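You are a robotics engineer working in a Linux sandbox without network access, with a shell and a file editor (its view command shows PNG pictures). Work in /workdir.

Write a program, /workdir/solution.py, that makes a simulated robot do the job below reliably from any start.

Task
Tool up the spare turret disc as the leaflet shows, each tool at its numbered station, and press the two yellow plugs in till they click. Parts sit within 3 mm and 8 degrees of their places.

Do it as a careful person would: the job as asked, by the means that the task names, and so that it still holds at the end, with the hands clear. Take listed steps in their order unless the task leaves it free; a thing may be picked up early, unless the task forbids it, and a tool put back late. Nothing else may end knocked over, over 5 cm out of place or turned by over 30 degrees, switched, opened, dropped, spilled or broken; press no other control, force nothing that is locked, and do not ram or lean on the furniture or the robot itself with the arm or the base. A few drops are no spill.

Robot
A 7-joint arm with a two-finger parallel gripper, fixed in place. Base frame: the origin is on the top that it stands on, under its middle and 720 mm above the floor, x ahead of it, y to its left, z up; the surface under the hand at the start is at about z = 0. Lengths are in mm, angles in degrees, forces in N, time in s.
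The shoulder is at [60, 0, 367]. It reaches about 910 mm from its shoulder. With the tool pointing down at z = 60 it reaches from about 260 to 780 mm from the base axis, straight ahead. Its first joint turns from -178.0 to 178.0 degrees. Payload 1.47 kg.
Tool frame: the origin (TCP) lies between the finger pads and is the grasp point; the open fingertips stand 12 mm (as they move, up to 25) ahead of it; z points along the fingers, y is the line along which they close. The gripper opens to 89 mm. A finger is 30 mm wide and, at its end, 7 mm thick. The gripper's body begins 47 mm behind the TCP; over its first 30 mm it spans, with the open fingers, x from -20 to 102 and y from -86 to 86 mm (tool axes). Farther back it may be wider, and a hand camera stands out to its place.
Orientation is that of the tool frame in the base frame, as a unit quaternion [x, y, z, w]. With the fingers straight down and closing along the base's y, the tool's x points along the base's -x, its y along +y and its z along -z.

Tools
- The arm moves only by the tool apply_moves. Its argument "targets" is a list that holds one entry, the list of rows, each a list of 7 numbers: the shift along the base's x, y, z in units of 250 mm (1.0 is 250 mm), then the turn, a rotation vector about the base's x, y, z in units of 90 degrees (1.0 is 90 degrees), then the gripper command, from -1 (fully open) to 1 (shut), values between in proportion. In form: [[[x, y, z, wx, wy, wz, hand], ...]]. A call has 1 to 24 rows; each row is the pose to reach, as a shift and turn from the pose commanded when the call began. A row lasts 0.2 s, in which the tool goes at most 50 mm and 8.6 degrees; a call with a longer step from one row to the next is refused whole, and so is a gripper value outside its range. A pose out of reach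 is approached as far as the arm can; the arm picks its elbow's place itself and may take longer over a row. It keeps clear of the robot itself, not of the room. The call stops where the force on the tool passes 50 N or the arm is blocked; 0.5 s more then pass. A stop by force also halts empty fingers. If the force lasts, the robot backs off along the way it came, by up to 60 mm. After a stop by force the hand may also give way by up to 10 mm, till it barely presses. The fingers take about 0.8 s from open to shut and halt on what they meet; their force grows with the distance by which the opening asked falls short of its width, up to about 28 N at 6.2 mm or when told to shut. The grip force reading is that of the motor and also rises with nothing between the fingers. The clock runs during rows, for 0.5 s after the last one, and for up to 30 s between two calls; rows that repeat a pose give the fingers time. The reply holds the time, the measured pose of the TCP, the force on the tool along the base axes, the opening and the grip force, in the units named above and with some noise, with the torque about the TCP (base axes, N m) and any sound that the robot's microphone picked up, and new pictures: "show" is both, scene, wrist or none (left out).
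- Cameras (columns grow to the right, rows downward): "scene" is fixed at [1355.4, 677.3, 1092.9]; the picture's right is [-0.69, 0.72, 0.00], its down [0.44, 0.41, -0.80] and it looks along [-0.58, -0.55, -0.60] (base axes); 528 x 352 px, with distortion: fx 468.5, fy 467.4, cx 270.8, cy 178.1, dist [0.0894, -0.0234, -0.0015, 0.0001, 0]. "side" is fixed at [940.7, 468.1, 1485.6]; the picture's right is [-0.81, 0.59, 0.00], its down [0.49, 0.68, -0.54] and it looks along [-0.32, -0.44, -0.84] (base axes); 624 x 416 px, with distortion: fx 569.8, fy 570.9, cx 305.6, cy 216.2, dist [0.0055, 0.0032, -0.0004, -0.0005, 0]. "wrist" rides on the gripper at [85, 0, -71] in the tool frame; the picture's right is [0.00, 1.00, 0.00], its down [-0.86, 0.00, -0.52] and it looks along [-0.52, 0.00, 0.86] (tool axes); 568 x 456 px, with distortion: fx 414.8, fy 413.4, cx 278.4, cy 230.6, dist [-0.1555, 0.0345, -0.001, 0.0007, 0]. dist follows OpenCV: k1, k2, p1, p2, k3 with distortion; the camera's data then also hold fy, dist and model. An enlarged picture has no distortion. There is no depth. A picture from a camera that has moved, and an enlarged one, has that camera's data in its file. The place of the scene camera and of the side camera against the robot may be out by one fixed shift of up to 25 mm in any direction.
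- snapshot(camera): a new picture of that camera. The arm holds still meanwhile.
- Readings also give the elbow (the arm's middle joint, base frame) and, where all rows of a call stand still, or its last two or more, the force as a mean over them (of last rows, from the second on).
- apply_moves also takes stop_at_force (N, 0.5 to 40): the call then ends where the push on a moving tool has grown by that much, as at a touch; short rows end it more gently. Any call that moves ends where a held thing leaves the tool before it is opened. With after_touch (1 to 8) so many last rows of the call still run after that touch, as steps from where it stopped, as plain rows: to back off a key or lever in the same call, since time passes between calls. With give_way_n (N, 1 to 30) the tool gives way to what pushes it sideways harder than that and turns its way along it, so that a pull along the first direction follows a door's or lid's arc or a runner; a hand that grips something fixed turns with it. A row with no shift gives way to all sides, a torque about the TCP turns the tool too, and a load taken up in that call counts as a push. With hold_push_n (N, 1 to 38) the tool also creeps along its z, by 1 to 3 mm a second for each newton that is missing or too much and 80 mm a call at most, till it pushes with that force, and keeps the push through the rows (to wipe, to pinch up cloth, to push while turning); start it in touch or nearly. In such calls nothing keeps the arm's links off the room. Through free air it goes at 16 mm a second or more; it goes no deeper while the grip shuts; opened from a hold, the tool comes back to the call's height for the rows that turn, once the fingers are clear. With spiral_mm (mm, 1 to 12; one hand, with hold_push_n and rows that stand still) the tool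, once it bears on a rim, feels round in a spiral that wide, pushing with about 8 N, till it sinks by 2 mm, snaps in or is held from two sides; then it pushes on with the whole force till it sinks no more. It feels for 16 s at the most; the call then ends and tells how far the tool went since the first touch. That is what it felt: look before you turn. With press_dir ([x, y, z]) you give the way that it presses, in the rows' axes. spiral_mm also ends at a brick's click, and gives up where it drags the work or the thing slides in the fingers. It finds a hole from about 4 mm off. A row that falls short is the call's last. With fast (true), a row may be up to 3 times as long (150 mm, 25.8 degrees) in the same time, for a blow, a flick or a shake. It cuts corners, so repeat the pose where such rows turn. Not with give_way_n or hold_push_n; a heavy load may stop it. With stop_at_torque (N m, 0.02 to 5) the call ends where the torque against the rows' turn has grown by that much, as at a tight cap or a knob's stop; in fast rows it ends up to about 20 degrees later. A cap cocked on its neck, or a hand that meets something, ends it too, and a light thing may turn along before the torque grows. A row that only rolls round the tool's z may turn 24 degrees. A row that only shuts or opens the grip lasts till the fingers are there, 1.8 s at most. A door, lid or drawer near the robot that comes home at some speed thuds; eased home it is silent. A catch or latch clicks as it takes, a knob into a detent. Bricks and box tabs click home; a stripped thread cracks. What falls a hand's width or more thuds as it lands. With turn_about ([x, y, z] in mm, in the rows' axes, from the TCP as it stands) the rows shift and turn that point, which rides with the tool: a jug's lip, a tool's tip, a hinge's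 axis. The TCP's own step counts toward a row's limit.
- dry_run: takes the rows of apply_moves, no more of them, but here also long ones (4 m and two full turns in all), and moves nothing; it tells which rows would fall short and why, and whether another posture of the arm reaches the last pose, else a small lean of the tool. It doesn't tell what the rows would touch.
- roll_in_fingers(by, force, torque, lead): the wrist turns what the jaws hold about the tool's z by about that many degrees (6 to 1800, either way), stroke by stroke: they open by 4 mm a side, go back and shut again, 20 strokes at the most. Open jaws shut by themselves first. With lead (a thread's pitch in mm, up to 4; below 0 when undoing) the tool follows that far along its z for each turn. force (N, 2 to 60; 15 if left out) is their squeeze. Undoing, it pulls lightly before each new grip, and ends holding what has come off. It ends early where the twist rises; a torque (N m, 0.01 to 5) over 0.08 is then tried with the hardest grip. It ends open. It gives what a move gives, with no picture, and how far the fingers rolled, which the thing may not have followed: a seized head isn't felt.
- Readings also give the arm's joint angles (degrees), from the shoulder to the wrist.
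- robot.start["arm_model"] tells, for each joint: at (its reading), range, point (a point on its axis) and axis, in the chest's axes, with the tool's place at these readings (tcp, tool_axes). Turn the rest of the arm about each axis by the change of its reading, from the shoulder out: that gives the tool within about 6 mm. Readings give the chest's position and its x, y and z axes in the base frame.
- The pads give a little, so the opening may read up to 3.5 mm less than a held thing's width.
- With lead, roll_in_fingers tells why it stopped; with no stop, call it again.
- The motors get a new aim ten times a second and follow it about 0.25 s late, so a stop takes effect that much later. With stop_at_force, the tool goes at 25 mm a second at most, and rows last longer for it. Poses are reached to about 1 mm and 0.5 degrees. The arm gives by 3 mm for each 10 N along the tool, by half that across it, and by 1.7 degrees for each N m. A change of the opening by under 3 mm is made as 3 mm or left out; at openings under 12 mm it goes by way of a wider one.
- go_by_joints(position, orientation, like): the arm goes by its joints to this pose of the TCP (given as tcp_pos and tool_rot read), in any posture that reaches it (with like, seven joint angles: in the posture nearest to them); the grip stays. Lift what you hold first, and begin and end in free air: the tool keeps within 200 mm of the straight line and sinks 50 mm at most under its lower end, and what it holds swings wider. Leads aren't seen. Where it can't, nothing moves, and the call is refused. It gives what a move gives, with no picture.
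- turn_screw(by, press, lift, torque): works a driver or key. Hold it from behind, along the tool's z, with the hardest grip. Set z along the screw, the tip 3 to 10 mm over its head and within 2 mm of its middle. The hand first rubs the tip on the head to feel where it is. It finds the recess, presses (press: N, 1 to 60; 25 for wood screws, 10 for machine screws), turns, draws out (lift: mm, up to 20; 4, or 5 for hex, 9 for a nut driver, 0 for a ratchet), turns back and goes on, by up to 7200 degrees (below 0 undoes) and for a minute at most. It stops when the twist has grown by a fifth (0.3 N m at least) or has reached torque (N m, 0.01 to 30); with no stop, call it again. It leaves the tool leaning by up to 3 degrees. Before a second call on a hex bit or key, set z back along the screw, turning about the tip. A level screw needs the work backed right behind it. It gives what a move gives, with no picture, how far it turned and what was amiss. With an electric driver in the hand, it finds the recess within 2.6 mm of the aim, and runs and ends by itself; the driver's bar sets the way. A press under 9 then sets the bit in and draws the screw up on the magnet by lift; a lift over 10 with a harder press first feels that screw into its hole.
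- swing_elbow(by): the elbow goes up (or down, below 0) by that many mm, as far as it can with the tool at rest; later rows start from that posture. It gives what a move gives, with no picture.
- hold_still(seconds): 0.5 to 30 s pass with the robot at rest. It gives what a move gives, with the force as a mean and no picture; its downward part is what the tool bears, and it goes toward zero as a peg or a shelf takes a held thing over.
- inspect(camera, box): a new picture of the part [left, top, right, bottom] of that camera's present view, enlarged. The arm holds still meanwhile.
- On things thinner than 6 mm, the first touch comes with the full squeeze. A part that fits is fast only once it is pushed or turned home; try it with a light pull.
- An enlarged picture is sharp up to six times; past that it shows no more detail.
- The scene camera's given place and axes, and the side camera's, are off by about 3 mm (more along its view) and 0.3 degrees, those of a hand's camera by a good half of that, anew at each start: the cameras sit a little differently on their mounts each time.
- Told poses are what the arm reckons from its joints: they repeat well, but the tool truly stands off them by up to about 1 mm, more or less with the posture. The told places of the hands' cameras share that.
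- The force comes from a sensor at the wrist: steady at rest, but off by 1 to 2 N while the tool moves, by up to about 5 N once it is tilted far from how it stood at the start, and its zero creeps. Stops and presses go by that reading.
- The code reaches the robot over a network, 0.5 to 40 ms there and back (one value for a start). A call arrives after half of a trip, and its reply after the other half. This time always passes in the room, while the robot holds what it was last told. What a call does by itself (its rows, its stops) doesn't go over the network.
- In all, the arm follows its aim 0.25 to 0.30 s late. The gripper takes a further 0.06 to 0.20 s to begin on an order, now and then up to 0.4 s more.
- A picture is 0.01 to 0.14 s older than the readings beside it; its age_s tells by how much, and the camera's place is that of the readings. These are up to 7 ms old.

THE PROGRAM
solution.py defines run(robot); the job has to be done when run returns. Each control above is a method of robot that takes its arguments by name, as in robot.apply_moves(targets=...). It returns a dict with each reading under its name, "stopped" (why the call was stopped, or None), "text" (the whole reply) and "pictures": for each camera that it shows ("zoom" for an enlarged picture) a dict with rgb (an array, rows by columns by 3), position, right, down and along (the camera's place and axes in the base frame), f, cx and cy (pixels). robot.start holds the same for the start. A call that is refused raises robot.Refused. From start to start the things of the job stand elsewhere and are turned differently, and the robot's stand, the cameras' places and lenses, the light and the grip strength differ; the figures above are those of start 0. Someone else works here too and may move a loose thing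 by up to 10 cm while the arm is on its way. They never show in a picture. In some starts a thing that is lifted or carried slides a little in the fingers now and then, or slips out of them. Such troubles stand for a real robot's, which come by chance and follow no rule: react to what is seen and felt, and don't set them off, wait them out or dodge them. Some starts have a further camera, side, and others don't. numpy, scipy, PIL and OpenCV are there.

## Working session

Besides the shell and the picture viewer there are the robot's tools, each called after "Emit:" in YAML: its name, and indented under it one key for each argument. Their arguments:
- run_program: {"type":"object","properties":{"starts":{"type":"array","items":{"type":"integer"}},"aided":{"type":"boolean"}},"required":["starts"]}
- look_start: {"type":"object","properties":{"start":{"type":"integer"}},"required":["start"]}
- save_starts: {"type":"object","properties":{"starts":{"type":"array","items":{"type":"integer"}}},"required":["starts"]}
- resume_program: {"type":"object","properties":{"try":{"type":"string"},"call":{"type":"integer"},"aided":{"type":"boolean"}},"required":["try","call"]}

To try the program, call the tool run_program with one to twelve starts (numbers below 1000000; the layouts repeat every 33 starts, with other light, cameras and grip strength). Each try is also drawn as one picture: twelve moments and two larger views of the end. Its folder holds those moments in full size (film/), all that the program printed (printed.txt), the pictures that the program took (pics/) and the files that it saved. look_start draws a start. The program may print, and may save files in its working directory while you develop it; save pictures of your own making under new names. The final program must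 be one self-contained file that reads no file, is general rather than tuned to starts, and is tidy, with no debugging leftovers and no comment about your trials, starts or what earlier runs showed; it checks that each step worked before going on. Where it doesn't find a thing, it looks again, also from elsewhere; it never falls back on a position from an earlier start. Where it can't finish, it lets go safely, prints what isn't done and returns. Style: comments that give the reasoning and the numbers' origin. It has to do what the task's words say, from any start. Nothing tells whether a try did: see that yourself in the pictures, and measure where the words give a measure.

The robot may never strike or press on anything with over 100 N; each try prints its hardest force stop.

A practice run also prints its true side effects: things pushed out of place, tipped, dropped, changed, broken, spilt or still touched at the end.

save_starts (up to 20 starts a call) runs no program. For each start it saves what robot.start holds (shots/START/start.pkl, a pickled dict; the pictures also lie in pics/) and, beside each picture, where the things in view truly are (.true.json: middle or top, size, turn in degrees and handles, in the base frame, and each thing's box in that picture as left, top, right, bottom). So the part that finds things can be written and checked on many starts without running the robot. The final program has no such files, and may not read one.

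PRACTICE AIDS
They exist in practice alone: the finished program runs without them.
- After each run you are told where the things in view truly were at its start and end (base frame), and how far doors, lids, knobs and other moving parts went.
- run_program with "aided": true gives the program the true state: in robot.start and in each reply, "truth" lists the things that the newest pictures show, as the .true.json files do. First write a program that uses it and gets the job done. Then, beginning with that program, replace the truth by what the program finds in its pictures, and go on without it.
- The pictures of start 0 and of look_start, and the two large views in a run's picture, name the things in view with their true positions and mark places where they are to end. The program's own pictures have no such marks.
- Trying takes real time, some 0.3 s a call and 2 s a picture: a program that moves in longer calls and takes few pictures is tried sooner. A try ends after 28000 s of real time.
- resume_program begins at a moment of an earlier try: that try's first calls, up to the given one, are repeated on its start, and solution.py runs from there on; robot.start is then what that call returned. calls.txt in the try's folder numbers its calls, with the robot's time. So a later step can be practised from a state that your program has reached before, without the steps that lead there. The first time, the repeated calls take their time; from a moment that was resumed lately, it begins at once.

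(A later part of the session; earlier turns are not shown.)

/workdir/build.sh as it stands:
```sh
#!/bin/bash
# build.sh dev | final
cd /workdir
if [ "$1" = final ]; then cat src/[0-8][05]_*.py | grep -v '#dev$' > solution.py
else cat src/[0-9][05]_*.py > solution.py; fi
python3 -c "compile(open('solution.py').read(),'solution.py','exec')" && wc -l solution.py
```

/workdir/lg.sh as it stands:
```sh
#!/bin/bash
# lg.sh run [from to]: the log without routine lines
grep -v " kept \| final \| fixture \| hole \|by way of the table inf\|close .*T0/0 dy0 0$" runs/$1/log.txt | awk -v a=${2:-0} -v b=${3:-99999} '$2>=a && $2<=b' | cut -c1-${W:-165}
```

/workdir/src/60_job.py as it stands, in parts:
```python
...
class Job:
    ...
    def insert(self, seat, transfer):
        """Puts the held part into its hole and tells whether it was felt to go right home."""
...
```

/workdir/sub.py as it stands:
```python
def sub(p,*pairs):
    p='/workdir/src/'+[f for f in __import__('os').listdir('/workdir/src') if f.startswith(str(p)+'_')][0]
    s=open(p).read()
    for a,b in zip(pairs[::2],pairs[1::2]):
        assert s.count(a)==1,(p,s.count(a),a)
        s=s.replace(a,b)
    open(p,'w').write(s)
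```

Emit:
run_program:
  starts: [69,62,131,36]
  aided: true

```text
start 69: the program ran to its end; ended at 794 s after 524 calls; force stops 0; side effects: none; picture: runs/044_start69/film.png
truly, at the start (base frame, mm): round tool holder middle [463.0, -406.0, 32.0], turned 103.0 degrees; brass reducing sleeve middle [-139.0, -377.0, 19.0], turned 30.0 degrees; spot drill middle [-93.0, -286.0, 45.0], turned 180.0 degrees; round tool holder middle [358.0, -448.0, 32.0], turned 156.0 degrees; brass reducing sleeve middle [36.0, -353.0, 19.0], turned -119.0 degrees; twist drill middle [19.0, -286.0, 66.0], turned 180.0 degrees; round tool holder middle [450.0, -67.0, 32.0], turned -163.0 degrees; brass reducing sleeve middle [-253.0, -224.0, 19.0], turned -162.0 degrees; countersink middle [-115.0, -452.0, 44.0], turned -107.0 degrees; round tool holder middle [284.0, -99.0, 32.0], turned -156.0 degrees; brass reducing sleeve middle [-149.0, -214.0, 25.0], turned 180.0 degrees; thread tap middle [-37.0, -286.0, 56.0], turned 180.0 degrees; square turning holder middle [635.0, -110.0, 33.0], turned -23.0 degrees; square turning holder middle [227.0, -124.0, 33.0], turned -90.0 degrees; yellow blanking plug middle [518.0, -290.0, 39.0], turned 180.0 degrees; yellow blanking plug middle [584.0, -290.0, 39.0], turned 180.0 degrees
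truly, at the end (base frame, mm): round tool holder middle [200.0, -370.0, 52.0], turned 62.0 degrees; brass reducing sleeve middle [200.0, -369.0, 77.0], turned 75.0 degrees; spot drill middle [200.0, -190.0, 96.0], turned -122.0 degrees; round tool holder middle [110.0, -280.0, 52.0], turned 132.0 degrees; brass reducing sleeve middle [110.0, -280.0, 77.0], turned -82.0 degrees; twist drill middle [110.0, -280.0, 117.0], turned -163.0 degrees; round tool holder middle [290.0, -280.0, 52.0], turned 157.0 degrees; brass reducing sleeve middle [200.0, -189.0, 77.0], turned -86.0 degrees; countersink middle [200.0, -369.0, 100.0], turned -78.0 degrees; round tool holder middle [200.0, -190.0, 52.0], turned 165.0 degrees; brass reducing sleeve middle [290.0, -280.0, 77.0], turned -97.0 degrees; thread tap middle [290.0, -279.0, 107.0], turned -92.0 degrees; square turning holder middle [126.0, -206.0, 53.0], turned 135.0 degrees; square turning holder middle [274.0, -354.0, 53.0], turned -45.0 degrees; yellow blanking plug middle [136.0, -344.0, 53.0], turned 138.0 degrees; yellow blanking plug middle [264.0, -216.0, 53.0], turned 159.0 degrees
The disc is tooled up.

start 62: the program ran to its end; ended at 751 s after 481 calls; force stops 0; side effects: none; picture: runs/044_start62/film.png
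truly, at the start (base frame, mm): round tool holder middle [779.0, -179.0, 32.0], turned 69.0 degrees; brass reducing sleeve middle [325.0, -81.0, 19.0], turned 46.0 degrees; spot drill middle [7.0, -286.0, 45.0], turned 180.0 degrees; round tool holder middle [494.0, 15.0, 32.0], turned 19.0 degrees; brass reducing sleeve middle [115.0, -407.0, 19.0], turned -39.0 degrees; twist drill middle [119.0, -286.0, 66.0], turned 180.0 degrees; round tool holder middle [404.0, -70.0, 32.0], turned -36.0 degrees; brass reducing sleeve middle [100.0, -518.0, 19.0], turned -50.0 degrees; countersink middle [-169.0, -348.0, 44.0], turned -86.0 degrees; round tool holder middle [658.0, -446.0, 32.0], turned -85.0 degrees; brass reducing sleeve middle [-57.0, -505.0, 19.0], turned -167.0 degrees; thread tap middle [63.0, -286.0, 56.0], turned 180.0 degrees; square turning holder middle [363.0, -477.0, 33.0], turned -111.0 degrees; square turning holder middle [674.0, -80.0, 33.0], turned -53.0 degrees; yellow blanking plug middle [618.0, -290.0, 39.0], turned 180.0 degrees; yellow blanking plug middle [684.0, -290.0, 39.0], turned 180.0 degrees
truly, at the end (base frame, mm): round tool holder middle [300.0, -190.0, 52.0], turned 54.0 degrees; brass reducing sleeve middle [300.0, -369.0, 77.0], turned 9.0 degrees; spot drill middle [299.0, -191.0, 96.0], turned -91.0 degrees; round tool holder middle [390.0, -280.0, 52.0], turned -42.0 degrees; brass reducing sleeve middle [299.0, -191.0, 77.0], turned 0.0 degrees; twist drill middle [210.0, -280.0, 117.0], turned -166.0 degrees; round tool holder middle [300.0, -370.0, 52.0], turned -46.0 degrees; brass reducing sleeve middle [390.0, -280.0, 77.0], turned -3.0 degrees; countersink middle [300.0, -369.0, 100.0], turned -30.0 degrees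; round tool holder middle [210.0, -280.0, 52.0], turned -167.0 degrees; brass reducing sleeve middle [210.0, -280.0, 77.0], turned -125.0 degrees; thread tap middle [390.0, -280.0, 107.0], turned -103.0 degrees; square turning holder middle [226.0, -206.0, 53.0], turned 135.0 degrees; square turning holder middle [374.0, -354.0, 53.0], turned -45.0 degrees; yellow blanking plug middle [364.0, -217.0, 53.0], turned 176.0 degrees; yellow blanking plug middle [236.0, -344.0, 53.0], turned 143.0 degrees
The disc is tooled up.

start 131: the program ran to its end; ended at 934 s after 565 calls; force stops 0; side effects: none; picture: runs/044_start131/film.png
truly, at the start (base frame, mm): round tool holder middle [612.0, -444.0, 32.0], turned -29.0 degrees; brass reducing sleeve middle [274.0, -90.0, 19.0], turned -173.0 degrees; spot drill middle [7.0, -286.0, 45.0], turned 180.0 degrees; round tool holder middle [658.0, -134.0, 32.0], turned -156.0 degrees; brass reducing sleeve middle [174.0, -367.0, 19.0], turned 34.0 degrees; twist drill middle [119.0, -286.0, 66.0], turned 180.0 degrees; round tool holder middle [339.0, -107.0, 32.0], turned -8.0 degrees; brass reducing sleeve middle [52.0, -360.0, 19.0], turned 67.0 degrees; countersink middle [19.0, -413.0, 44.0], turned -38.0 degrees; round tool holder middle [797.0, -396.0, 32.0], turned -45.0 degrees; brass reducing sleeve middle [-49.0, -214.0, 25.0], turned 180.0 degrees; thread tap middle [63.0, -286.0, 56.0], turned 180.0 degrees; square turning holder middle [486.0, -305.0, 39.0], turned -90.0 degrees; square turning holder middle [432.0, -117.0, 18.0], turned -166.0 degrees; yellow blanking plug middle [618.0, -290.0, 39.0], turned 180.0 degrees; yellow blanking plug middle [684.0, -290.0, 39.0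], turned 180.0 degrees
truly, at the end (base frame, mm): round tool holder middle [300.0, -370.0, 52.0], turned -15.0 degrees; brass reducing sleeve middle [390.0, -280.0, 77.0], turned 169.0 degrees; spot drill middle [299.0, -190.0, 96.0], turned -106.0 degrees; round tool holder middle [300.0, -190.0, 52.0], turned -127.0 degrees; brass reducing sleeve middle [299.0, -370.0, 77.0], turned 105.0 degrees; twist drill middle [119.0, -286.0, 66.0], turned 180.0 degrees; round tool holder middle [390.0, -280.0, 52.0], turned -18.0 degrees; brass reducing sleeve middle [52.0, -360.0, 19.0], turned 67.0 degrees; countersink middle [299.0, -370.0, 100.0], turned -4.0 degrees; round tool holder middle [820.0, -481.0, 20.0], turned 15.0 degrees; brass reducing sleeve middle [299.0, -190.0, 77.0], turned -110.0 degrees; thread tap middle [390.0, -280.0, 107.0], turned -101.0 degrees; square turning holder middle [226.0, -206.0, 53.0], turned 135.0 degrees; square turning holder middle [374.0, -354.0, 53.0], turned -45.0 degrees; yellow blanking plug middle [236.0, -344.0, 53.0], turned 148.0 degrees; yellow blanking plug middle [364.0, -216.0, 53.0], turned 169.0 degrees
round holder at station 1: the fingers did not get hold of the round holder
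round holder at station 3: the hand can't get at the round holder
round holder at station 3: the hand can't get at the round holder
round holder at station 3: the hand can't get at the round holder
round holder at station 3: the hand can't get at the round holder
round holder at station 3: the hand can't get at the round holder
round holder at station 3: the hand can't get at the round holder
round holder at station 3: the hand can't get at the round holder
round holder at station 3: the hand can't get at the round holder
Not done: round holder at station 3, sleeve at station 3, twist drill at station 3

start 36: the program ran to its end; ended at 879 s after 547 calls; force stops 0; side effects: none; picture: runs/044_start36/film.png
truly, at the start (base frame, mm): round tool holder middle [463.0, -406.0, 32.0], turned 103.0 degrees; brass reducing sleeve middle [-139.0, -377.0, 19.0], turned 30.0 degrees; spot drill middle [-93.0, -286.0, 45.0], turned 180.0 degrees; round tool holder middle [358.0, -448.0, 32.0], turned 156.0 degrees; brass reducing sleeve middle [36.0, -353.0, 19.0], turned -119.0 degrees; twist drill middle [19.0, -286.0, 66.0], turned 180.0 degrees; round tool holder middle [450.0, -67.0, 32.0], turned -163.0 degrees; brass reducing sleeve middle [-253.0, -224.0, 19.0], turned -162.0 degrees; countersink middle [-115.0, -452.0, 44.0], turned -107.0 degrees; round tool holder middle [284.0, -99.0, 32.0], turned -156.0 degrees; brass reducing sleeve middle [-149.0, -214.0, 25.0], turned 180.0 degrees; thread tap middle [-37.0, -286.0, 56.0], turned 180.0 degrees; square turning holder middle [635.0, -110.0, 33.0], turned -23.0 degrees; square turning holder middle [227.0, -124.0, 33.0], turned -90.0 degrees; yellow blanking plug middle [518.0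, -290.0, 39.0], turned 180.0 degrees; yellow blanking plug middle [584.0, -290.0, 39.0], turned 180.0 degrees
truly, at the end (base frame, mm): round tool holder middle [200.0, -370.0, 52.0], turned 54.0 degrees; brass reducing sleeve middle [199.0, -370.0, 77.0], turned 75.0 degrees; spot drill middle [200.0, -190.0, 96.0], turned -109.0 degrees; round tool holder middle [200.0, -190.0, 52.0], turned -109.0 degrees; brass reducing sleeve middle [290.0, -281.0, 77.0], turned -105.0 degrees; twist drill middle [109.0, -281.0, 117.0], turned -153.0 degrees; round tool holder middle [290.0, -280.0, 52.0], turned 156.0 degrees; brass reducing sleeve middle [199.0, -190.0, 77.0], turned -86.0 degrees; countersink middle [199.0, -370.0, 100.0], turned -73.0 degrees; round tool holder middle [110.0, -280.0, 52.0], turned 54.0 degrees; brass reducing sleeve middle [109.0, -281.0, 77.0], turned -123.0 degrees; thread tap middle [289.0, -281.0, 107.0], turned -95.0 degrees; square turning holder middle [126.0, -206.0, 53.0], turned 135.0 degrees; square turning holder middle [274.0, -355.0, 53.0], turned -48.0 degrees; yellow blanking plug middle [136.0, -344.0, 53.0], turned 143.0 degrees; yellow blanking plug middle [264.0, -216.0, 53.0], turned 170.0 degrees
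square holder at station 6: the fingers did not get hold of the square holder
The disc is tooled up.
```

```bash
cd /workdir; grep -n "TROUBLE" runs/044_start131/log.txt | head -3; W=200 ./lg.sh 044_start131 290 470 | head -70; grep -n "round holder \[" runs/044_start131/log.txt | cut -c1-110 | head -8
```

```text
121:169  285.8 TROUBLE the fingers did not get hold of the round holder
171:226  362.0 TROUBLE the hand can't get at the round holder
180:231  376.8 TROUBLE the hand can't get at the round holder
175  291.7     close round holder [ 658 -134   32] e[0.1 -0.2 -0.3] T0/0 dy0 (2599.64 0.78 0.68)
175  291.7 direct 0.87
175  291.7 grasp 40 [0.0 -0.0 58.3] lean 0.00 0.00 gap 58.00 58.00 short 0.14 [-13 50 0 90 0 40 46] [-38 8 0 162 0 10 -9]
176  294.2 higher 37.54 [1.0 1.0] 0.00
178  299.4 forearm -121.38 [-12 50 -1 90 1 40 45] [1 0 -1 -0 1 0 -1]
179  299.4 hover [-0.1 0.5 0.0] 0.82 0.82 1711.18 round [658.0, -134.0, 32.0] y-156 T0
182  305.4 gap 39.50 [-0.1 -0.0 -0.3]
186  310.4 held (0.68 (0.88 1410.87)) choice 0 1.00 moved [0.1 0.1 0.0] 0.27 ERR [-0.4 -0.4 0.6] T0/0
188  312.4 held (0.73 (0.89 1600.80)) choice 0 1.00 moved [0.1 -0.1 0.0] 0.15 ERR [-0.5 0.3 -0.2] T0/0
189  313.6 aim [-0.5 -0.1] short 0.60 
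190  317.6 left -0.17 round [300.0, -192.0, 93.0] y-128 T0
193  320.2 after True 0.92 1445.64 round [300.0, -190.0, 52.0] y-127 T0
193  320.2 ==== round holder at station 7
198  324.4     close round holder [ 339 -107   32] e[-0.2 -0.3 0.1] T0/0 dy0 (2916.11 0.80 0.76)
198  324.4 direct 0.89
198  324.4 grasp 40 [-0.0 -0.0 58.3] lean 0.00 0.00 gap 58.00 58.00 short 0.14 [-21 13 0 162 0 5 28] [-40 23 0 136 0 21 19]
200  331.4 forearm -121.38 [-21 13 0 162 -0 5 28] [-0 0 0 -0 -0 0 0]
201  331.4 hover [-0.0 -0.1 0.0] 0.80 0.80 1714.51 round [339.0, -107.0, 32.0] y-8 T0
204  336.9 gap 39.50 [0.9 -0.0 -0.6]
208  341.2 held (0.76 (0.80 1552.56)) choice 0 1.00 moved [-0.1 0.1 -0.6] 0.32 ERR [-0.6 -0.0 0.5] T0/1
210  343.2 held (0.72 (0.80 1613.32)) choice 0 1.00 moved [0.0 0.0 -0.0] -0.01 ERR [-0.3 -0.6 0.8] T0/0
211  344.4 aim [-0.1 0.8] short 0.52 
212  348.2 left -0.17 round [389.0, -279.0, 91.0] y-18 T0
215  351.1 after True 0.91 1498.99 round [390.0, -280.0, 52.0] y-18 T0
215  351.1 ==== round holder at station 3
223  359.7 higher 11.22 [1.0 1.0] 0.00
226  362.0     close round holder [ 820 -481   20] e[-0.1 -1.0 0.6] T90/90 dy0 (3197.93 0.84 0.79)
226  362.0 direct inf
226  362.0 shove None
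226  362.0 TROUBLE the hand can't get at the round holder
227  373.8 ==== round holder at station 3
231  376.8     close round holder [ 820 -481   20] e[0.4 -1.0 -0.0] T90/90 dy0 (3112.55 0.81 0.77)
231  376.8 direct inf
231  376.8 shove None
231  376.8 TROUBLE the hand can't get at the round holder
232  388.6 ==== round holder at station 3
236  391.5     close round holder [ 820 -481   20] e[0.5 -1.2 -0.9] T90/90 dy0 (3179.08 0.83 0.77)
236  391.5 direct inf
236  391.5 shove None
236  391.5 TROUBLE the hand can't get at the round holder
237  402.0 ==== round holder at station 3
241  404.8     close round holder [ 820 -481   20] e[0.6 -1.1 -0.2] T90/90 dy0 (3199.02 0.84 0.74)
241  404.8 direct inf
241  404.8 shove None
241  404.8 TROUBLE the hand can't get at the round holder
242  415.5 ==== round holder at station 3
246  418.5     close round holder [ 820 -481   20] e[0.3 -1.5 -0.8] T90/90 dy0 (3249.40 0.86 0.69)
246  418.5 direct inf
246  418.5 shove None
246  418.5 TROUBLE the hand can't get at the round holder
247  429.4 ==== round holder at station 3
247  429.4 refused [-79 -38 0 125 0 78 -0]
95:140  233.1     close round holder [ 612 -444   32] e[-0.4 -0.6 0.2] T0/0 dy0 (2709.23 0.79 0.80)
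114:162  264.4     close round holder [ 797 -396   32] e[0.6 -0.7 0.1] T0/0 dy0 (2744.69 0.88 0.83)
124:175  291.7     close round holder [ 658 -134   32] e[0.1 -0.2 -0.3] T0/0 dy0 (2599.64 0.78 0.68)
144:198  324.4     close round holder [ 339 -107   32] e[-0.2 -0.3 0.1] T0/0 dy0 (2916.11 0.80 0.76)
165:226  362.0     close round holder [ 820 -481   20] e[-0.1 -1.0 0.6] T90/90 dy0 (3197.93 0.84 0.79)
174:231  376.8     close round holder [ 820 -481   20] e[0.4 -1.0 -0.0] T90/90 dy0 (3112.55 0.81 0.77)
183:236  391.5     close round holder [ 820 -481   20] e[0.5 -1.2 -0.9] T90/90 dy0 (3179.08 0.83 0.77)
192:241  404.8     close round holder [ 820 -481   20] e[0.6 -1.1 -0.2] T90/90 dy0 (3199.02 0.84 0.74)
```

```bash
cd /workdir && awk '$1>=160 && $1<=171' runs/044_start131/moves.txt | cut -c1-220;  awk '$1>=160 && $1<=171' runs/044_start131/log.txt | cut -c1-200; grep -h "did not get hold" runs/03[4-9]*/log.txt runs/04*/log.txt | wc -l; ls -d runs/03[4-9]* runs/04* | wc -l
```

```text
161  264.4 joints [-29 63 1 59 2 28 -5] [-30 63 2 59 0 28 -4] [0.2 0.1 -0.0] 
163  275.1 1 [0.0 0.0 0.0] [0.0 0.0 0.0]  -> [768.7, -381.8, 163.5] [-0.4, -0.6, -0.5] 58.0 [-30 63 2 59 0 28 -4]
164  278.8 joints [-24 70 -7 53 -8 21 -157] [-25 70 -5 53 -13 21 -154] [-0.1 -0.0 -0.3] 
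166  280.0 1 [0.5 -0.3 -14.7] [0.1 -0.0 0.2] {'stop_at_force': 7} -> [791.6, -391.3, 127.8] [0.1, -0.6, -0.3] 58.0 [-25 72 -5 52 -13 20 -155]
167  283.1 2 [-0.1 -0.2 -65.6] [0.1 0.2 -0.3] {'stop_at_force': 7} -> [791.7, -391.7, 62.4] [-0.4, -0.6, -0.5] 58.0 [-25 84 -5 40 -13 20 -153]
168  284.5 1 [0.0 0.0 0.0] [0.0 0.0 0.0]  -> [791.6, -391.6, 61.9] [-0.4, -0.6, -0.6] 0.0 [-25 84 -5 40 -13 20 -153]
169  285.8 1 [0.0 0.0 0.0] [0.0 0.0 0.0]  -> [791.4, -391.5, 62.0] [-0.2, -0.3, -0.3] 58.5 [-25 84 -5 40 -13 20 -153]
170  287.4 5 [0.0 0.0 50.0] [-0.0 0.0 0.0]  -> [791.7, -391.1, 111.8] [-0.2, -0.4, -0.5] 58.5 [-25 75 -5 49 -14 21 -153]
171  288.4 2 [0.0 0.0 9.5] [-0.0 0.0 0.0]  -> [791.5, -391.2, 121.6] [-0.2, -0.5, -0.5] 88.8 [-25 73 -4 50 -14 21 -153]
162  264.4 kept 27 close pics [46, 47]
162  264.4     close round holder [ 797 -396   32] e[0.6 -0.7 0.1] T0/0 dy0 (2744.69 0.88 0.83)
162  264.4 direct 2.64
162  264.4 grasp 40 [8.5 0.0 62.0] lean 37.50 37.50 gap 58.00 58.00 short 0.54 [-24 84 -8 42 -8 19 -155] [-29 28 -3 128 -10 61 -9]
164  278.8 forearm -100.44 [-25 83 -6 42 -12 19 -154] [-1 -0 2 -0 -4 0 2]
165  278.8 kept 28 hover pics [48]
165  278.8 hover [0.4 -0.3 0.0] 0.82 0.82 1906.12 round [797.0, -396.0, 32.0] y-45 T0
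168  284.5 gap 0.00 [0.4 0.0 0.0]
169  285.8 TROUBLE the fingers did not get hold of the round holder
170  287.4 ==== round holder at station 1
14
95
```

View /workdir/runs/044_start131/film.png

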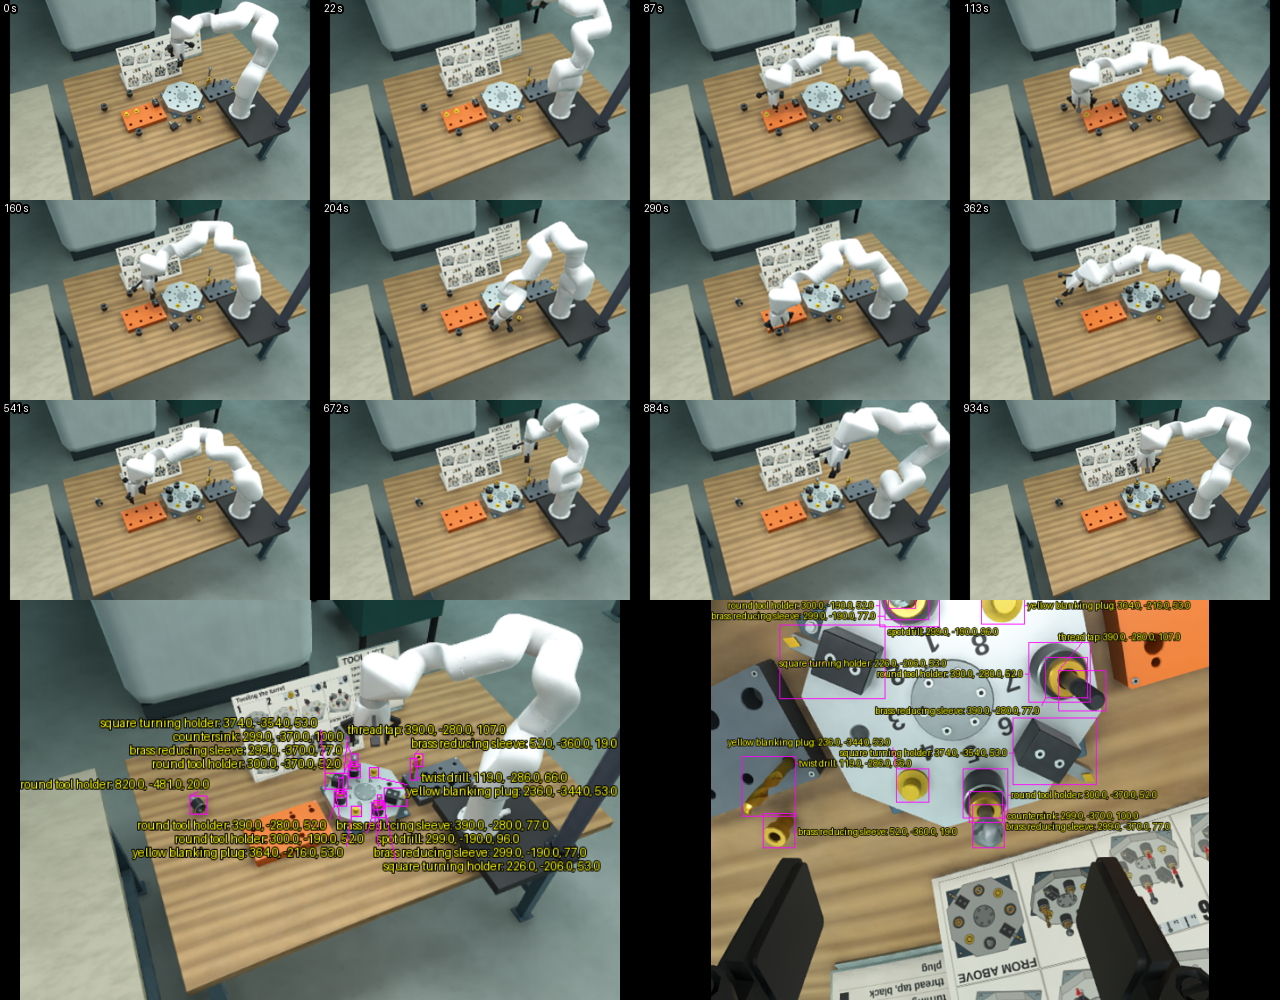

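```bash
cd /workdir && sed -n 163,170p runs/044_start131/calls.txt | cut -c1-200; cat > solution.py <<'E'
import numpy as np
def run(robot):
    def tell(r):
        print(r["time"], np.round(r["tcp_pos"],1), r["wrist_force"], [(t["centre"],t["tilt"]) for t in r.get("truth") or [] if "round" in t["name"] and t["centre"][0]>700])
    for k in range(9):
        r = robot.apply_moves(targets=[[[0,0,-7.3/250,0,0,0,1-2*58/89]]], stop_at_force=7, show="wrist")
        tell(r)
    r = robot.apply_moves(targets=[[[0,0,0,0,0,0,1]]], show="wrist"); tell(r); print(r["finger_gap"])
E
```

```text
163 275.1 s apply_moves
164 278.8 s go_by_joints
165 278.8 s snapshot
166 280.0 s apply_moves
167 283.1 s apply_moves
168 284.5 s apply_moves
169 285.8 s apply_moves
170 287.4 s apply_moves
```

Emit:
resume_program:
  try: "044_start131"
  call: 166
  aided: true

```text
start 131: the program ran to its end; ended at 289 s after 10 calls; force stops 0; side effects: none; picture: runs/045_start131/film.png
truly, at the start (base frame, mm): round tool holder middle [612.0, -444.0, 32.0], turned -29.0 degrees; brass reducing sleeve middle [274.0, -90.0, 19.0], turned -173.0 degrees; spot drill middle [7.0, -286.0, 45.0], turned 180.0 degrees; round tool holder middle [658.0, -134.0, 32.0], turned -156.0 degrees; brass reducing sleeve middle [174.0, -367.0, 19.0], turned 34.0 degrees; twist drill middle [119.0, -286.0, 66.0], turned 180.0 degrees; round tool holder middle [339.0, -107.0, 32.0], turned -8.0 degrees; brass reducing sleeve middle [52.0, -360.0, 19.0], turned 67.0 degrees; countersink middle [19.0, -413.0, 44.0], turned -38.0 degrees; round tool holder middle [797.0, -396.0, 32.0], turned -45.0 degrees; brass reducing sleeve middle [-49.0, -214.0, 25.0], turned 180.0 degrees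; thread tap middle [63.0, -286.0, 56.0], turned 180.0 degrees; square turning holder middle [486.0, -305.0, 39.0], turned -90.0 degrees; square turning holder middle [432.0, -117.0, 18.0], turned -166.0 degrees; yellow blanking plug middle [618.0, -290.0, 39.0], turned 180.0 degrees; yellow blanking plug middle [684.0, -290.0, 39.0], turned 180.0 degrees
truly, at the end (base frame, mm): round tool holder middle [300.0, -370.0, 52.0], turned -15.0 degrees; brass reducing sleeve middle [274.0, -90.0, 19.0], turned -173.0 degrees; round tool holder middle [658.0, -134.0, 32.0], turned -156.0 degrees; brass reducing sleeve middle [174.0, -367.0, 19.0], turned 34.0 degrees; twist drill middle [119.0, -286.0, 66.0], turned 180.0 degrees; round tool holder middle [339.0, -107.0, 32.0], turned -8.0 degrees; brass reducing sleeve middle [52.0, -360.0, 19.0], turned 67.0 degrees; countersink middle [19.0, -413.0, 44.0], turned -38.0 degrees; round tool holder middle [820.0, -481.0, 20.0], turned 15.0 degrees; brass reducing sleeve middle [-49.0, -214.0, 25.0], turned 180.0 degrees; square turning holder middle [226.0, -206.0, 53.0], turned 135.0 degrees; square turning holder middle [374.0, -354.0, 53.0], turned -45.0 degrees; yellow blanking plug middle [236.0, -344.0, 53.0], turned 148.0 degrees; yellow blanking plug middle [364.0, -216.0, 53.0], turned 169.0 degrees; leaflet middle [401.0, -599.0, 133.0], turned -179.0 degrees
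280.8 [ 791.5 -391.2  120. ] [-0.3, -0.5, -0.1] [([820.0, -481.0, 20.0], 90)]
281.7 [ 791.5 -391.2  112.4] [-0.2, -0.4, -0.4] [([820.0, -481.0, 20.0], 90)]
282.5 [ 791.8 -390.9  105.5] [-0.4, -0.3, 0.1] [([820.0, -481.0, 20.0], 90)]
283.4 [ 791.7 -391.1   98.1] [-0.3, -0.6, -0.3] [([820.0, -481.0, 20.0], 90)]
284.4 [ 791.2 -391.    90. ] [0.0, -0.6, -0.2] [([820.0, -481.0, 20.0], 90)]
285.2 [ 791.5 -391.3   83.4] [-0.3, -0.4, -0.1] [([820.0, -481.0, 20.0], 90)]
286.1 [ 791.6 -391.1   76.4] [-0.1, -0.9, -0.3] [([820.0, -481.0, 20.0], 90)]
286.9 [ 791.4 -391.9   69.4] [-0.1, -0.9, 0.1] [([820.0, -481.0, 20.0], 90)]
287.8 [ 791.8 -392.    61.6] [-0.2, -1.0, -0.2] [([820.0, -481.0, 20.0], 90)]
289.1 [ 791.5 -391.1   61.1] [0.1, -0.2, -0.2] [([820.0, -481.0, 20.0], 90)]
0.0
```

```bash
cd /workdir && ./build.sh final && python3 unused.py; awk 'length>120' solution.py; ls src; cat src/00_*.py 2>/dev/null | head -60; sed -n 1,60p src/10_geom.py
```

```text
2229 solution.py
unused def __str__
attrs set()
[]
10_geom.py
20_models.py
30_vision.py
35_scene.py
40_arm.py
50_plan.py
60_job.py
90_dev.py
collect1.py
explore_lib.py
"""Tools up the spare turret disc as its leaflet shows.

The disc, the racks, the two boards and the sixteen parts are known by their shapes and finishes only.  Where
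they stand is found with the hand's camera, by fitting these models to the colours and edges of its pictures.

For each place on the disc, in the leaflet's order, the program
  1. takes a close look at a fitting part,
  2. plans a grasp that suits both where the part is and where it is to go, or else one that sets it down
     in a better way first,
  3. looks how the part sits in the fingers, lines it up with its hole and lowers it by feel,
  4. checks by feel and by sight that it is home.
After any trouble it frees the hand, looks again and goes on from what it then sees.

Lengths are in mm, angles in degrees, forces in N.  A pose is a 4x4 matrix.
"""
import itertools
import re
from collections import Counter
from dataclasses import dataclass, field
from functools import cached_property, lru_cache, partial

import cv2
import numpy as np
from scipy.spatial.transform import Rotation, Slerp


# ------------------------------------------------------------------ geometry

X, Y, Z = np.eye(3)


def pose(at=(0, 0, 0), rot=np.eye(3)):
    """One pose, or a stack of them."""
    at = np.asarray(at, float)
    T = np.zeros((*np.broadcast_shapes(at.shape[:-1], rot.shape[:-2]), 4, 4))
    T[..., :3, :3], T[..., :3, 3], T[..., 3, 3] = rot, at, 1
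    return T


def turn(axis, angle=1.0):
    """The rotation about `axis` by `angle` times its length; either may be a stack."""
    vector = np.asarray(axis, float) * np.asarray(angle, float)[..., None]
    return Rotation.from_rotvec(vector.reshape(-1, 3), degrees=True).as_matrix().reshape(*vector.shape, 3)


def rotation_vector(R):
    return Rotation.from_matrix(R).as_rotvec(degrees=True)


def swing(a, b):
    """The least rotation that takes the unit vector a to b."""
    axis = np.cross(a, b)
    return turn(unit(axis) if norm(axis) > 1e-6 else Y, angle_between(a, b))


def inverse(T):
    back = np.swapaxes(T[..., :3, :3], -1, -2)
    return pose(-(back @ T[..., :3, 3:])[..., 0], back)
```

```bash
cd /workdir && grep -v '#dev$' src/35_scene.py
```

```text
# ----------------------------------------------------------------- the scene

def find_table(pictures):
    """The table as the rectangle round the largest stretch of wood at z = 0."""
    cells = cells_over((-1200, -1200), (1200, 1200), 10)
    votes = np.zeros(cells.shape[:2])
    for picture in pictures:
        window = Window(picture, [Body(MOUNT, np.eye(4))])
        index, shows = window.look_up(place(inverse(picture.pose), np.dstack([cells, 0 * votes])))
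        wooden = likelihoods(window.colours())[PAINT["wood"]] > 3
        votes += shows * np.where(wooden[index], 1, -0.4)
    wood = cv2.morphologyEx((votes > 0).astype(np.uint8), cv2.MORPH_OPEN, np.ones((4, 4)))
    count, labels, stats, _ = cv2.connectedComponentsWithStats(wood)
    if count < 2:
        return None
    top = np.isin(labels, 1 + np.flatnonzero(stats[1:, cv2.CC_STAT_AREA] > 0.15 * stats[1:, cv2.CC_STAT_AREA].max()))
    (x, y), (length, width), angle = cv2.minAreaRect(cells[top].astype(np.float32))
    length, width = length / 2 - 30, width / 2 - 30  # short of the edges, where the floor shows
    slab = block((-length, length), (-width, width), (-30, 0), "wood")
    return Body(Shape([slab]), pose((x, y, 0), turn(Z, angle)))


def find_fixture(shape, plan, cells, pictures, bodies):
    """A large thing that stands flat on the table, sought round the broadest patches of its paint in a plan.

    Returns it, or None, and the share of its edges that match.
    """
    unexplained = np.maximum(plan, 0) * (Relief(bodies, 12).under(cells) < 1)
    x, y, yaw = grid(range(-90, 91, 30), range(-90, 91, 30), range(0, 360, 15)).T
    shifts = pose(np.column_stack([x, y, 0 * x]), turn(Z, yaw)) @ pose(-shape.middle)
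    found = [(0, None, 0)]
    for spot in peaks(cv2.GaussianBlur(unexplained, (0, 0), 5), cells, 0.15)[:3]:
        about = np.array([*spot, shape.middle[2]])
        for _ in range(3):  # a patch may be broadest at one end, so the search moves on with what it finds
            windows, seeds = windows_on(pictures, bodies, about, shape.radius + 90), pose(about) @ shifts
            seeds = seeds[np.argsort(-evidence(shape, seeds, windows, 3)[0])[:10]]
            T, total, agreement = climb(shape, seeds, windows, (12, 12, 0, 0, 0, 6))
            if agreement < 0.2:
                break
            body, matched, _ = fit_edges(Body(shape, T), windows, (8, 8, 0, 0, 0, 4), (14, 10, 8, 6, 4, 3, 2))
            found.append((total * matched, body, matched))
            if norm(body.middle - about) < 40:
                break
            about = body.middle
    return max(found, key=lambda f: f[0])[1:]


def read_numbers(disc, pictures):
    """The disc turned so that its x axis points to station 1, and the lead of that reading over the next.

    The printed numbers are compared with drawn ones.  All stand upright for someone at station 1.
    """
    size, scale = 48, 0.5
    drawn = np.zeros((8, size, size), np.uint8)
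    for k, digit in enumerate(drawn):
        cv2.putText(digit, str(k + 1), (10, 39), cv2.FONT_HERSHEY_SIMPLEX, 1.45, 255, 4)
    drawn = cv2.GaussianBlur(np.hstack(drawn).astype(np.float32), (0, 0), 2)
    patch = np.dstack([*(np.mgrid[:size, :size] - size / 2) * scale, np.zeros((size, size))])
    spots = np.hstack([patch + on_disc(k, NUMBER_RADIUS) for k in range(1, 9)])
    turns = [disc.pose @ pose(rot=turn(Z, 45 * k)) for k in range(8)]
    agreement = []
    for T in turns:
        views = [picture.colours_at(place(T, spots))[..., 0] for picture in pictures]
        agreement.append(np.corrcoef(drawn.ravel(), -np.median(views, axis=0).ravel())[0, 1])
    return Body(DISC, turns[np.argmax(agreement)]), np.diff(np.sort(agreement))[-1]


def holes_of(bodies):
    """The middle of each deep hole's mouth."""
    return [place(body.pose, mark.at) for body in bodies for mark in body.shape.marks if mark.depth > 20]


def resting_poses(kind, spot, holes):
    """Groups of poses in which a part may lie round a spot: one for each way to rest, one for holes."""
    groups = []
    for rest in kind.rests:
        plain = kind.turned and abs(rest[2, 2]) > 0.99
        shifts = np.linspace(-10, 10, 7 if plain else 3)
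        x, y, yaw = grid(shifts, shifts, [0] if plain else range(0, 360, 18)).T
        groups.append(pose(np.column_stack([x + spot[0], y + spot[1], 0 * x]), turn(Z, yaw) @ rest) @ pose(-kind.heart))
    return groups + [pose(mouth, turn(Z, np.arange(0, 360, 360 if kind.turned else 10))) for mouth in holes]


def leaning_poses(kind, spot):
    """Poses of every slant round a spot, for a part that has fallen against something."""
    slants = turn(Z, heading(DIRECTIONS)) @ turn(Y, angle_between(DIRECTIONS, Z))
    x, y, roll = (grid((-9, 0, 9), (-9, 0, 9), [0]) if kind.turned else grid([0], [0], range(0, 360, 30))).T
    poses = pose(np.column_stack([x + spot[0], y + spot[1], 0 * x]), slants[:, None] @ turn(Z, roll))
    return poses.reshape(-1, 4, 4) @ pose(-kind.heart)


def can_stay(part, others):
    """Whether a part is inside nothing and has its weight over the places where it touches, give or take 5 mm."""
    points = place(part.pose, part.shape.shell)
    gaps = np.min([other.shape.distance(place(inverse(other.pose), points)) for other in others], axis=0)
    if part.pose[2, 2] > 0.9:  # it may stand in a hole, so it only must not float
        return gaps.min() < 6
    gaps[(gaps < 0) & (Relief(others, -2).under(points) < points[:, 2])] = 0  # in a hole
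    touching = points[gaps < max(gaps.min(), 0) + 4, :2] - place(part.pose, part.shape.heart)[:2]
    return -5 < gaps.min() < 6 and (touching @ ring(1, 0)[:, :2].T).max(0).min() > -5


def sharpened(body, windows):
    """The part fitted to the pictures' edges, and the share that match.  One nearly on end is taken to be quite so."""
    fitted, matched, _ = fit_edges(body, windows, (3, 3, 2, 4, 4, 5), (7, 5, 4, 3, 2))
    axis = fitted.pose[:3, 2]
    if abs(axis[2]) > np.cos(np.radians(3.5)):
        righting = np.concatenate([np.zeros(3), rotation_vector(swing(axis, Z * np.sign(axis[2])))])
        fitted = Body(body.shape, nudged(fitted.pose, fitted.middle, righting))
        fitted, matched, _ = fit_edges(fitted, windows, (2, 2, 1, 0, 0, 3), (3, 2, 2))
    sunk = -place(fitted.pose, body.shape.corners)[:, 2].min()
    if sunk > 1.5:
        # Into the table: either it has slid along the line of sight, or the arm's heights are off in this place.
        fitted = Body(body.shape, raised(fitted.pose, sunk))
        slid_back, share, _ = fit_edges(fitted, windows, (3, 3, 0, 0, 0, 3), (7, 5, 3, 2))
        if sunk > 5 or share > 0.8 * matched:
            fitted, matched = slid_back, share
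    return Body(body.shape, fitted.pose, body.agreement), matched


def shank_first(tool, windows):
    """A fallen drill or tap, turned end for end if need be: a shank looks the same all along, flutes do not."""
    def roughness(T):
        total = count = 0
        for window in windows:
            picture, axis = window.picture, T[:3, 2]
            aside = unit(np.cross(axis, picture.eye - T[:3, 3]))
            # A strip along the first third, short of the end face and of the outline.
            line = T[:3, 3] + np.outer(np.arange(8, 0.3 * tool.shape.length), axis)
            strip = line[:, None] + np.outer(np.arange(-4, 5), aside)
            shows = window.look_up(place(inverse(picture.pose), strip))[1]
            both, colours = shows[3:] & shows[:-3], picture.colours_at(strip)
            total, count = total + norm(colours[3:] - colours[:-3])[both].sum(), count + both.sum()
        return total / count if count > 40 else np.nan

    other = Body(tool.shape, tool.pose @ pose(tool.shape.length * Z, turn(X, 180)), tool.agreement)
    return sharpened(other, windows)[0] if roughness(tool.pose) > 1.2 * roughness(other.pose) else tool


LOOK_ALIKES = {paint: paints for paints in (["brass", "yellow"], ["black", "steel"]) for paint in paints}


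class Scene:
    """What is known of the bench: the fixtures, the loose parts, and the parts seated in the disc."""

    def __init__(self):
        self.fixtures, self.loose, self.seated = [Body(MOUNT, np.eye(4))], [], {}
        self.table = self.disc = None

    def firm(self):
        return [*self.fixtures, *[self.disc] * bool(self.disc), *self.seated.values()]

    def bodies(self, but=None):
        return [b for b in self.firm() + self.loose if b is not but]

    def unseated(self, paints):
        """The kinds of these paints of which some may be loose."""
        seated = [body.shape for body in self.seated.values()]
        return [kind for kind in KINDS if kind.paint in paints and seated.count(kind) < kind.count]

    def windows(self, pictures, body, most=5):
        """Windows on a body, in which everything else is drawn."""
        return windows_on(pictures, self.bodies(but=body), body.middle, body.shape.radius + 20, most)

    def cells(self, step):
        corners = place(self.table.pose, self.table.shape.corners)
        return cells_over(corners.min(0) - 20, corners.max(0) + 20, step)

    def find_fixtures(self, pictures):
        """Looks for the table and the large things on it, and tells whether all were found."""
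        self.fixtures, self.disc, self.table = self.fixtures[:1], None, find_table(pictures)
        if not self.table:
            return False
        self.fixtures.append(self.table)
        cells, wholes = self.cells(8), [Window(picture, self.fixtures) for picture in pictures]
        sought = [(DISC, "alu", 50), (HOLDER_RACK, "orange", 35), (TOOL_RACK, "slate", 35),
                  (LEAFLET, "paper", 110), (TOOL_LIST, "paper", 110)]
        sure = True
        for shape, paint, height in sought:
            plan = plan_view(wholes, cells, [height], [paint])[0, 0]
            body, matched = find_fixture(shape, plan, cells, pictures, self.bodies())
            sure &= matched > 0.25  # a right fit matches about half of the edges
            if shape is DISC:
                self.disc = body
            elif body:
                self.fixtures.append(body)
        return sure

    def refit_fixtures(self, pictures):
        for k, body in list(enumerate(self.fixtures))[2:]:
            self.fixtures[k] = fit_edges(body, self.windows(pictures, body), (3, 3, 0, 0, 0, 1))[0]

    def guesses(self, kinds, spot, windows, earlier):
        """The parts and poses that the colours at a spot speak for about equally, each with its evidence."""
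        ground = Relief(self.firm(), -6)  # narrowed, so that a small error does not set a part on a hole's rim
        props = Relief(self.bodies())

        def settle(kind, poses):
            outside = np.vstack([kind.corners[::3], kind.skin[0][::4]])
            return raised(poses, -ground.room(place(poses, outside)))

        def best_of(kind, poses, count):
            poses = settle(kind, poses)
            return poses[np.argsort(-merit(*evidence(kind, poses, windows, 3)))[:count]]

        def climbed(kind, seeds):
            T, total, agreement = climb(kind, seeds, windows, (3, 3, 0, 4, 4, 9), partial(settle, kind), kind.oddness)
            return total, Body(kind, T, agreement)

        def leading(found):
            return [(total, body) for total, body in found if total > max(0.8 * max(t for t, _ in found), 120)]

        found, holes = [], [mouth for mouth in holes_of(self.firm()) if norm(mouth[:2] - spot[:2]) < 25]
        for kind in kinds:
            seeds = [best_of(kind, group, 2) for group in resting_poses(kind, spot, holes)]
            seeds = np.vstack(seeds + ([earlier.pose[None]] if earlier and earlier.shape is kind else []))
            upright = seeds[:, 2, 2] > 0.9
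            found += [climbed(kind, seeds[~upright]), climbed(kind, seeds[upright])]
            if holes:  # it may be stuck part of the way in, which is rare
                seeds = raised(found[-1][1].pose, (8, 16, 26, 38))
                T, total, agreement = climb(kind, seeds, windows, (3, 3, 4, 4, 4, 9))
                found.append((0.85 * total, Body(kind, T, agreement)))
            if np.ptp(props.under(cells_over(spot - kind.radius, spot + kind.radius, 4))) > 5:
                found.append(climbed(kind, best_of(kind, leaning_poses(kind, spot), 6)))
        found = leading(found)
        return leading(found + [climbed(body.shape, best_of(body.shape, body.pose @ body.shape.twins, 5))
                                for _, body in found if body.pose[2, 2] < 0.9 or not body.shape.turned])

    def identify(self, kinds, spot, windows, earlier=None):
        """The part that best explains what is at a spot, by colours and edges; None if nothing does."""
        best, least, guesses = None, 0, self.guesses(kinds, spot, windows, earlier)
        if earlier:
            agreement, area = agreement_of(earlier, windows)
            guesses.append((agreement * area, Body(earlier.shape, earlier.pose, agreement)))
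        for total, body in guesses:
            # Shadows and dark sides can pass for a lying part, hardly for an upright one.
            enough = 0.06 if body.pose[2, 2] > 0.98 else 0.2
            views = sum(evidence(body.shape, body.pose[None], [window])[0][0] > 15 for window in windows)
            # Print is no part, and the boards' pale margins and ledges are no steel.
            on_board = Relief(self.fixtures[2:], 25 * (body.shape.paint == "steel")).under(body.middle) > 60
            if body.agreement > 1.4 * enough and (views > 1 or earlier) and not on_board:
                body, matched = sharpened(body, windows)
                sure = matched > max(0.3, enough / body.agreement) and can_stay(body, self.bodies())
                if sure and total * (0.6 + matched) > least:
                    best, least = body, total * (0.6 + matched)
        if best and best.shape in (SPOT_DRILL, TAP, TWIST_DRILL) and best.pose[2, 2] < 0.9:
            return shank_first(best, windows)
        return best

    def find_parts(self, pictures, cells):
        """Adds the parts that these pictures show on a grid of places and that are not yet known.

        Plain paints come first; steel mirrors what is round it, so it is sought in what is left.
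        """
        def likely(windows, cells):
            layers = plan_view(windows, cells, (10, 30, 50, 72), paints).max(0)
            return np.max([cv2.GaussianBlur(layer, (0, 0), 1.0) for layer in layers], axis=0)

        for paints, rivals in ((["brass", "yellow"], []), (["black"], ["steel"]), (["steel"], [])):
            if not self.unseated(paints):
                continue
            wholes = (Window(picture, self.bodies(), cells=300) for picture in pictures)
            for spot in peaks(likely(wholes, cells), cells, 0.15)[:16]:
                windows = windows_on(pictures, self.bodies(), np.array([*spot, 40]), 95)
                if windows and likely(windows, cells_over(spot - 8, spot + 9, 4)).max() > 0.15:
                    body = self.identify(self.unseated(paints + rivals), spot, windows)
                    self.loose += [body] * bool(body)

    def revise(self, pictures, cells):
        """Brings what is known of a grid of places up to date with new pictures of it."""
        for earlier in [body for body in self.loose if norm(cells - body.middle[:2]).min() < 4]:
            windows = windows_on(pictures, self.bodies(but=earlier), earlier.middle, 85)
            if windows and agreement_of(earlier, windows)[1] > 250:
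                self.loose.remove(earlier)
                body = self.identify(self.unseated(LOOK_ALIKES[earlier.shape.paint]), earlier.middle, windows, earlier)
                self.loose += [body] * bool(body)
        self.find_parts(pictures, cells)
```

```bash
cd /workdir && sed -i 's/fell_at/look_at/g' src/*.py && cat > /tmp/e.py <<'E'
import sys; sys.path.insert(0,'/workdir')
from sub import sub
sub(40,'''    """A step did not work out; the job goes on from what is then seen."""
''','''    """A step did not work out.  `look_at` is a place where a part may have moved or fallen."""
''')
sub(60,'''is no longer where it was")''','''is no longer where it was", part.middle)''',
'''on its way down to the {name}")''','''on its way down to the {name}", part.middle)''',
'''did not get hold of the {name}")''','''did not get hold of the {name}", part.middle)''',
'''"""Gets the hand free and empty, and looks for a part that has fallen."""''','''"""Gets the hand free and empty, and looks for a part that has fallen or moved."""''')
E
python3 /tmp/e.py && ./build.sh final && python3 unused.py; awk 'length>120' solution.py; grep -n "look_at" solution.py; grep -v '#dev$' src/30_vision.py | sed -n 1,140p
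```

```text
2229 solution.py
unused def __str__
attrs set()
[]
1253:    """A step did not work out.  `look_at` is a place where a part may have moved or fallen."""
1255:    def __init__(self, what, look_at=None):
1257:        self.look_at = look_at
2184:                if trouble.look_at is not None:
2185:                    self.look_closely(trouble.look_at * [1, 1, 0] + 30 * Z)
2188:                trouble = further if further.look_at is not None else trouble


# -------------------------------------------------------------------- seeing

CAMERA_MOUNT = pose((85, 0, -71), turn(Y, -31) @ turn(Z, 90))  # as told; axes: right, down, along


class Camera:
    """The hand camera's lens, and what has been learnt with it."""

    def __init__(self, shot):
        self.height, self.width = shot["rgb"].shape[:2]
        self.f, self.centre = np.array([shot["f"], shot.get("fy", shot["f"])]), np.array([shot["cx"], shot["cy"]])
        self.dist = np.array(shot.get("dist", np.zeros(5)), float)
        pixels = np.dstack(np.meshgrid(np.arange(self.width), np.arange(self.height))).reshape(-1, 1, 2)
        lens = np.array([[self.f[0], 0, self.centre[0]], [0, self.f[1], self.centre[1]], [0, 0, 1]])
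        rounds = cv2.TERM_CRITERIA_COUNT, 20, 0
        flat = cv2.undistortPointsIter(pixels.astype(float), lens, self.dist, None, None, rounds)
        self.rays = np.float32(np.insert(flat, 2, 1, axis=2)).reshape(self.height, self.width, 3)
        self.seat = np.eye(4)  # how it truly sits on the hand, against the told place
        self.lift = 0.0  # how much higher the hand truly is than told
        self.woods = [(5.0, 0.12, 0.31)]  # the colour of the table in each picture, see log_colours

    def project(self, points):
        return np.stack(self.columns_and_rows(points), -1)

    def columns_and_rows(self, points):
        """Where points in the camera's frame show; what is behind it lands far outside."""
        depth = np.maximum(points[..., 2], 1.0)
        x, y = points[..., 0] / depth, points[..., 1] / depth
        k1, k2, p1, p2, k3 = self.dist
        r2 = np.minimum(x * x + y * y, 2.0)
        scale = 1 + r2 * (k1 + r2 * (k2 + r2 * k3)) + 2 * (p1 * y + p2 * x)
        return (x * scale + p2 * r2) * self.f[0] + self.centre[0], (y * scale + p1 * r2) * self.f[1] + self.centre[1]


def log_colours(rgb):
    """Brightness, red against green and green against blue, as logarithms; the 20 damps grain in the dark."""
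    r, g, b = np.moveaxis(np.log(rgb + 20), -1, 0)
    return np.stack([(r + g + b) / 3, r - g, g - b], -1)


class Picture:
    """A picture of the hand camera, with the hand as it then stood."""

    def __init__(self, camera, shot, gap):
        self.camera, self.rgb, self.gap = camera, shot["rgb"], gap
        axes = np.column_stack([shot["right"], shot["down"], shot["along"]])
        self.told = pose(shot["position"], Rotation.from_matrix(axes).as_matrix())
        self.smooth = cv2.GaussianBlur(self.rgb.astype(np.float32), (0, 0), 0.8)
        # Exposure and white balance float, so colours are taken against the table's wood.
        some = log_colours(self.smooth[::4, ::4]).reshape(-1, 3)
        self.wood = np.float32(np.median(camera.woods, axis=0))
        for spread in ((0.6, 0.15, 0.13), (0.3, 0.07, 0.09)):  # paper is 0.23 bluer, and so stays out
            wooden = (abs(some - self.wood) < spread).all(1)
            if wooden.mean() > 0.04:
                self.wood = np.median(some[wooden], axis=0)
        camera.woods.append(self.wood)

    @property
    def pose(self):
        return raised(self.told @ self.camera.seat, self.camera.lift)

    @property
    def hand(self):
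        return Body(hand_shape(round(self.gap)), raised(self.told @ inverse(CAMERA_MOUNT), self.camera.lift))

    @property
    def eye(self):
        return self.pose[:3, 3]

    def pixels(self, points):
        return self.camera.project(place(inverse(self.pose), points))

    def sample(self, pixels):
        """Red, green and blue at a grid of places in the picture."""
        return cv2.remap(self.smooth, np.float32(pixels), None, cv2.INTER_LINEAR, None, cv2.BORDER_REPLICATE)

    def colours_at(self, points):
        """The colours, against the table's wood, at a grid of points."""
        return log_colours(self.sample(self.pixels(points))) - self.wood


def likelihoods(colours):
    """Log density of each finish at each colour, over a floor that stands for glints and stray things."""
    fits, channels = np.full((len(FINISHES), len(colours)), -1.5, np.float32), colours.T.copy()
    for fit, looks in zip(fits, FINISHES.values()):
        for mean, spread in np.float32(looks)[..., None]:
            np.maximum(fit, -0.5 * (((channels - mean) / spread) ** 2).sum(0) - np.log(spread).sum(), out=fit)
    return fits


class Window:
    """A picture, or its part round a place, beside what the known bodies would show there.

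    `gain[paint]` tells for each pixel how much better that paint explains it than they do.
    """

    def __init__(self, picture, bodies, about=None, radius=0, cells=150):
        self.picture, camera = picture, picture.camera
        low, high = np.zeros(2), np.array([camera.width, camera.height])
        if about is not None:
            ball = picture.pixels(about + radius * DIRECTIONS)
            low, high = np.clip(ball.min(0), 0, high - 1), np.clip(ball.max(0), 1, high)
        self.range = picture.eye[2] if about is None else norm(about - picture.eye)
        self.stride = int(np.ceil((high - low).max() / cells))
        self.low = low.astype(int)
        self.cut = tuple(slice(a, int(np.ceil(b)), self.stride) for a, b in zip(self.low[::-1], high[::-1]))
        rays = camera.rays[self.cut]
        self.size = np.array(rays.shape[1::-1])
        self.depth = np.full(self.size.prod(), 1e5, np.float32)
        self.paint = np.full(self.size.prod(), PAINT["any"], np.uint8)
        self._draw([picture.hand, *bodies], rays.reshape(-1, 3))
        # Where two paints meet, the pixels are a blend and tell nothing.
        labels, brush = self.paint.reshape(rays.shape[:2]), np.ones((3 if self.stride > 1 else 4,) * 2)
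        self.telling = ((cv2.erode(labels, brush) == cv2.dilate(labels, brush)) & (labels != PAINT["any"])).ravel()

    def _draw(self, bodies, rays):
        ways = unit(rays)
        for body in bodies:
            camera = inverse(body.pose) @ self.picture.pose
            R, eye = camera[:3, :3], camera[:3, 3]
            for piece in body.shape.pieces:
                to = np.float32((piece.middle - eye) @ R)
                slack = to @ to - piece.radius ** 2
                near = np.flatnonzero(ways @ to > (np.sqrt(slack) if slack > 0 else -np.inf))
                for some in in_lots(near, 2000):
                    turned = rays[some] @ R.T
                    depth, entries = piece.cast(eye, turned)
                    front = depth < self.depth[some]
                    self.depth[some[front]] = depth[front]
                    paints = piece.paints[entries[:, front].argmax(0)]
                    self.paint[some[front]] = body.shape.marked(eye + depth[front, None] * turned[front], paints)

    def colours(self):
        return log_colours(self.picture.smooth[self.cut]).reshape(-1, 3) - self.picture.wood

    @cached_property
    def gain(self):
        colours = self.colours()
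```

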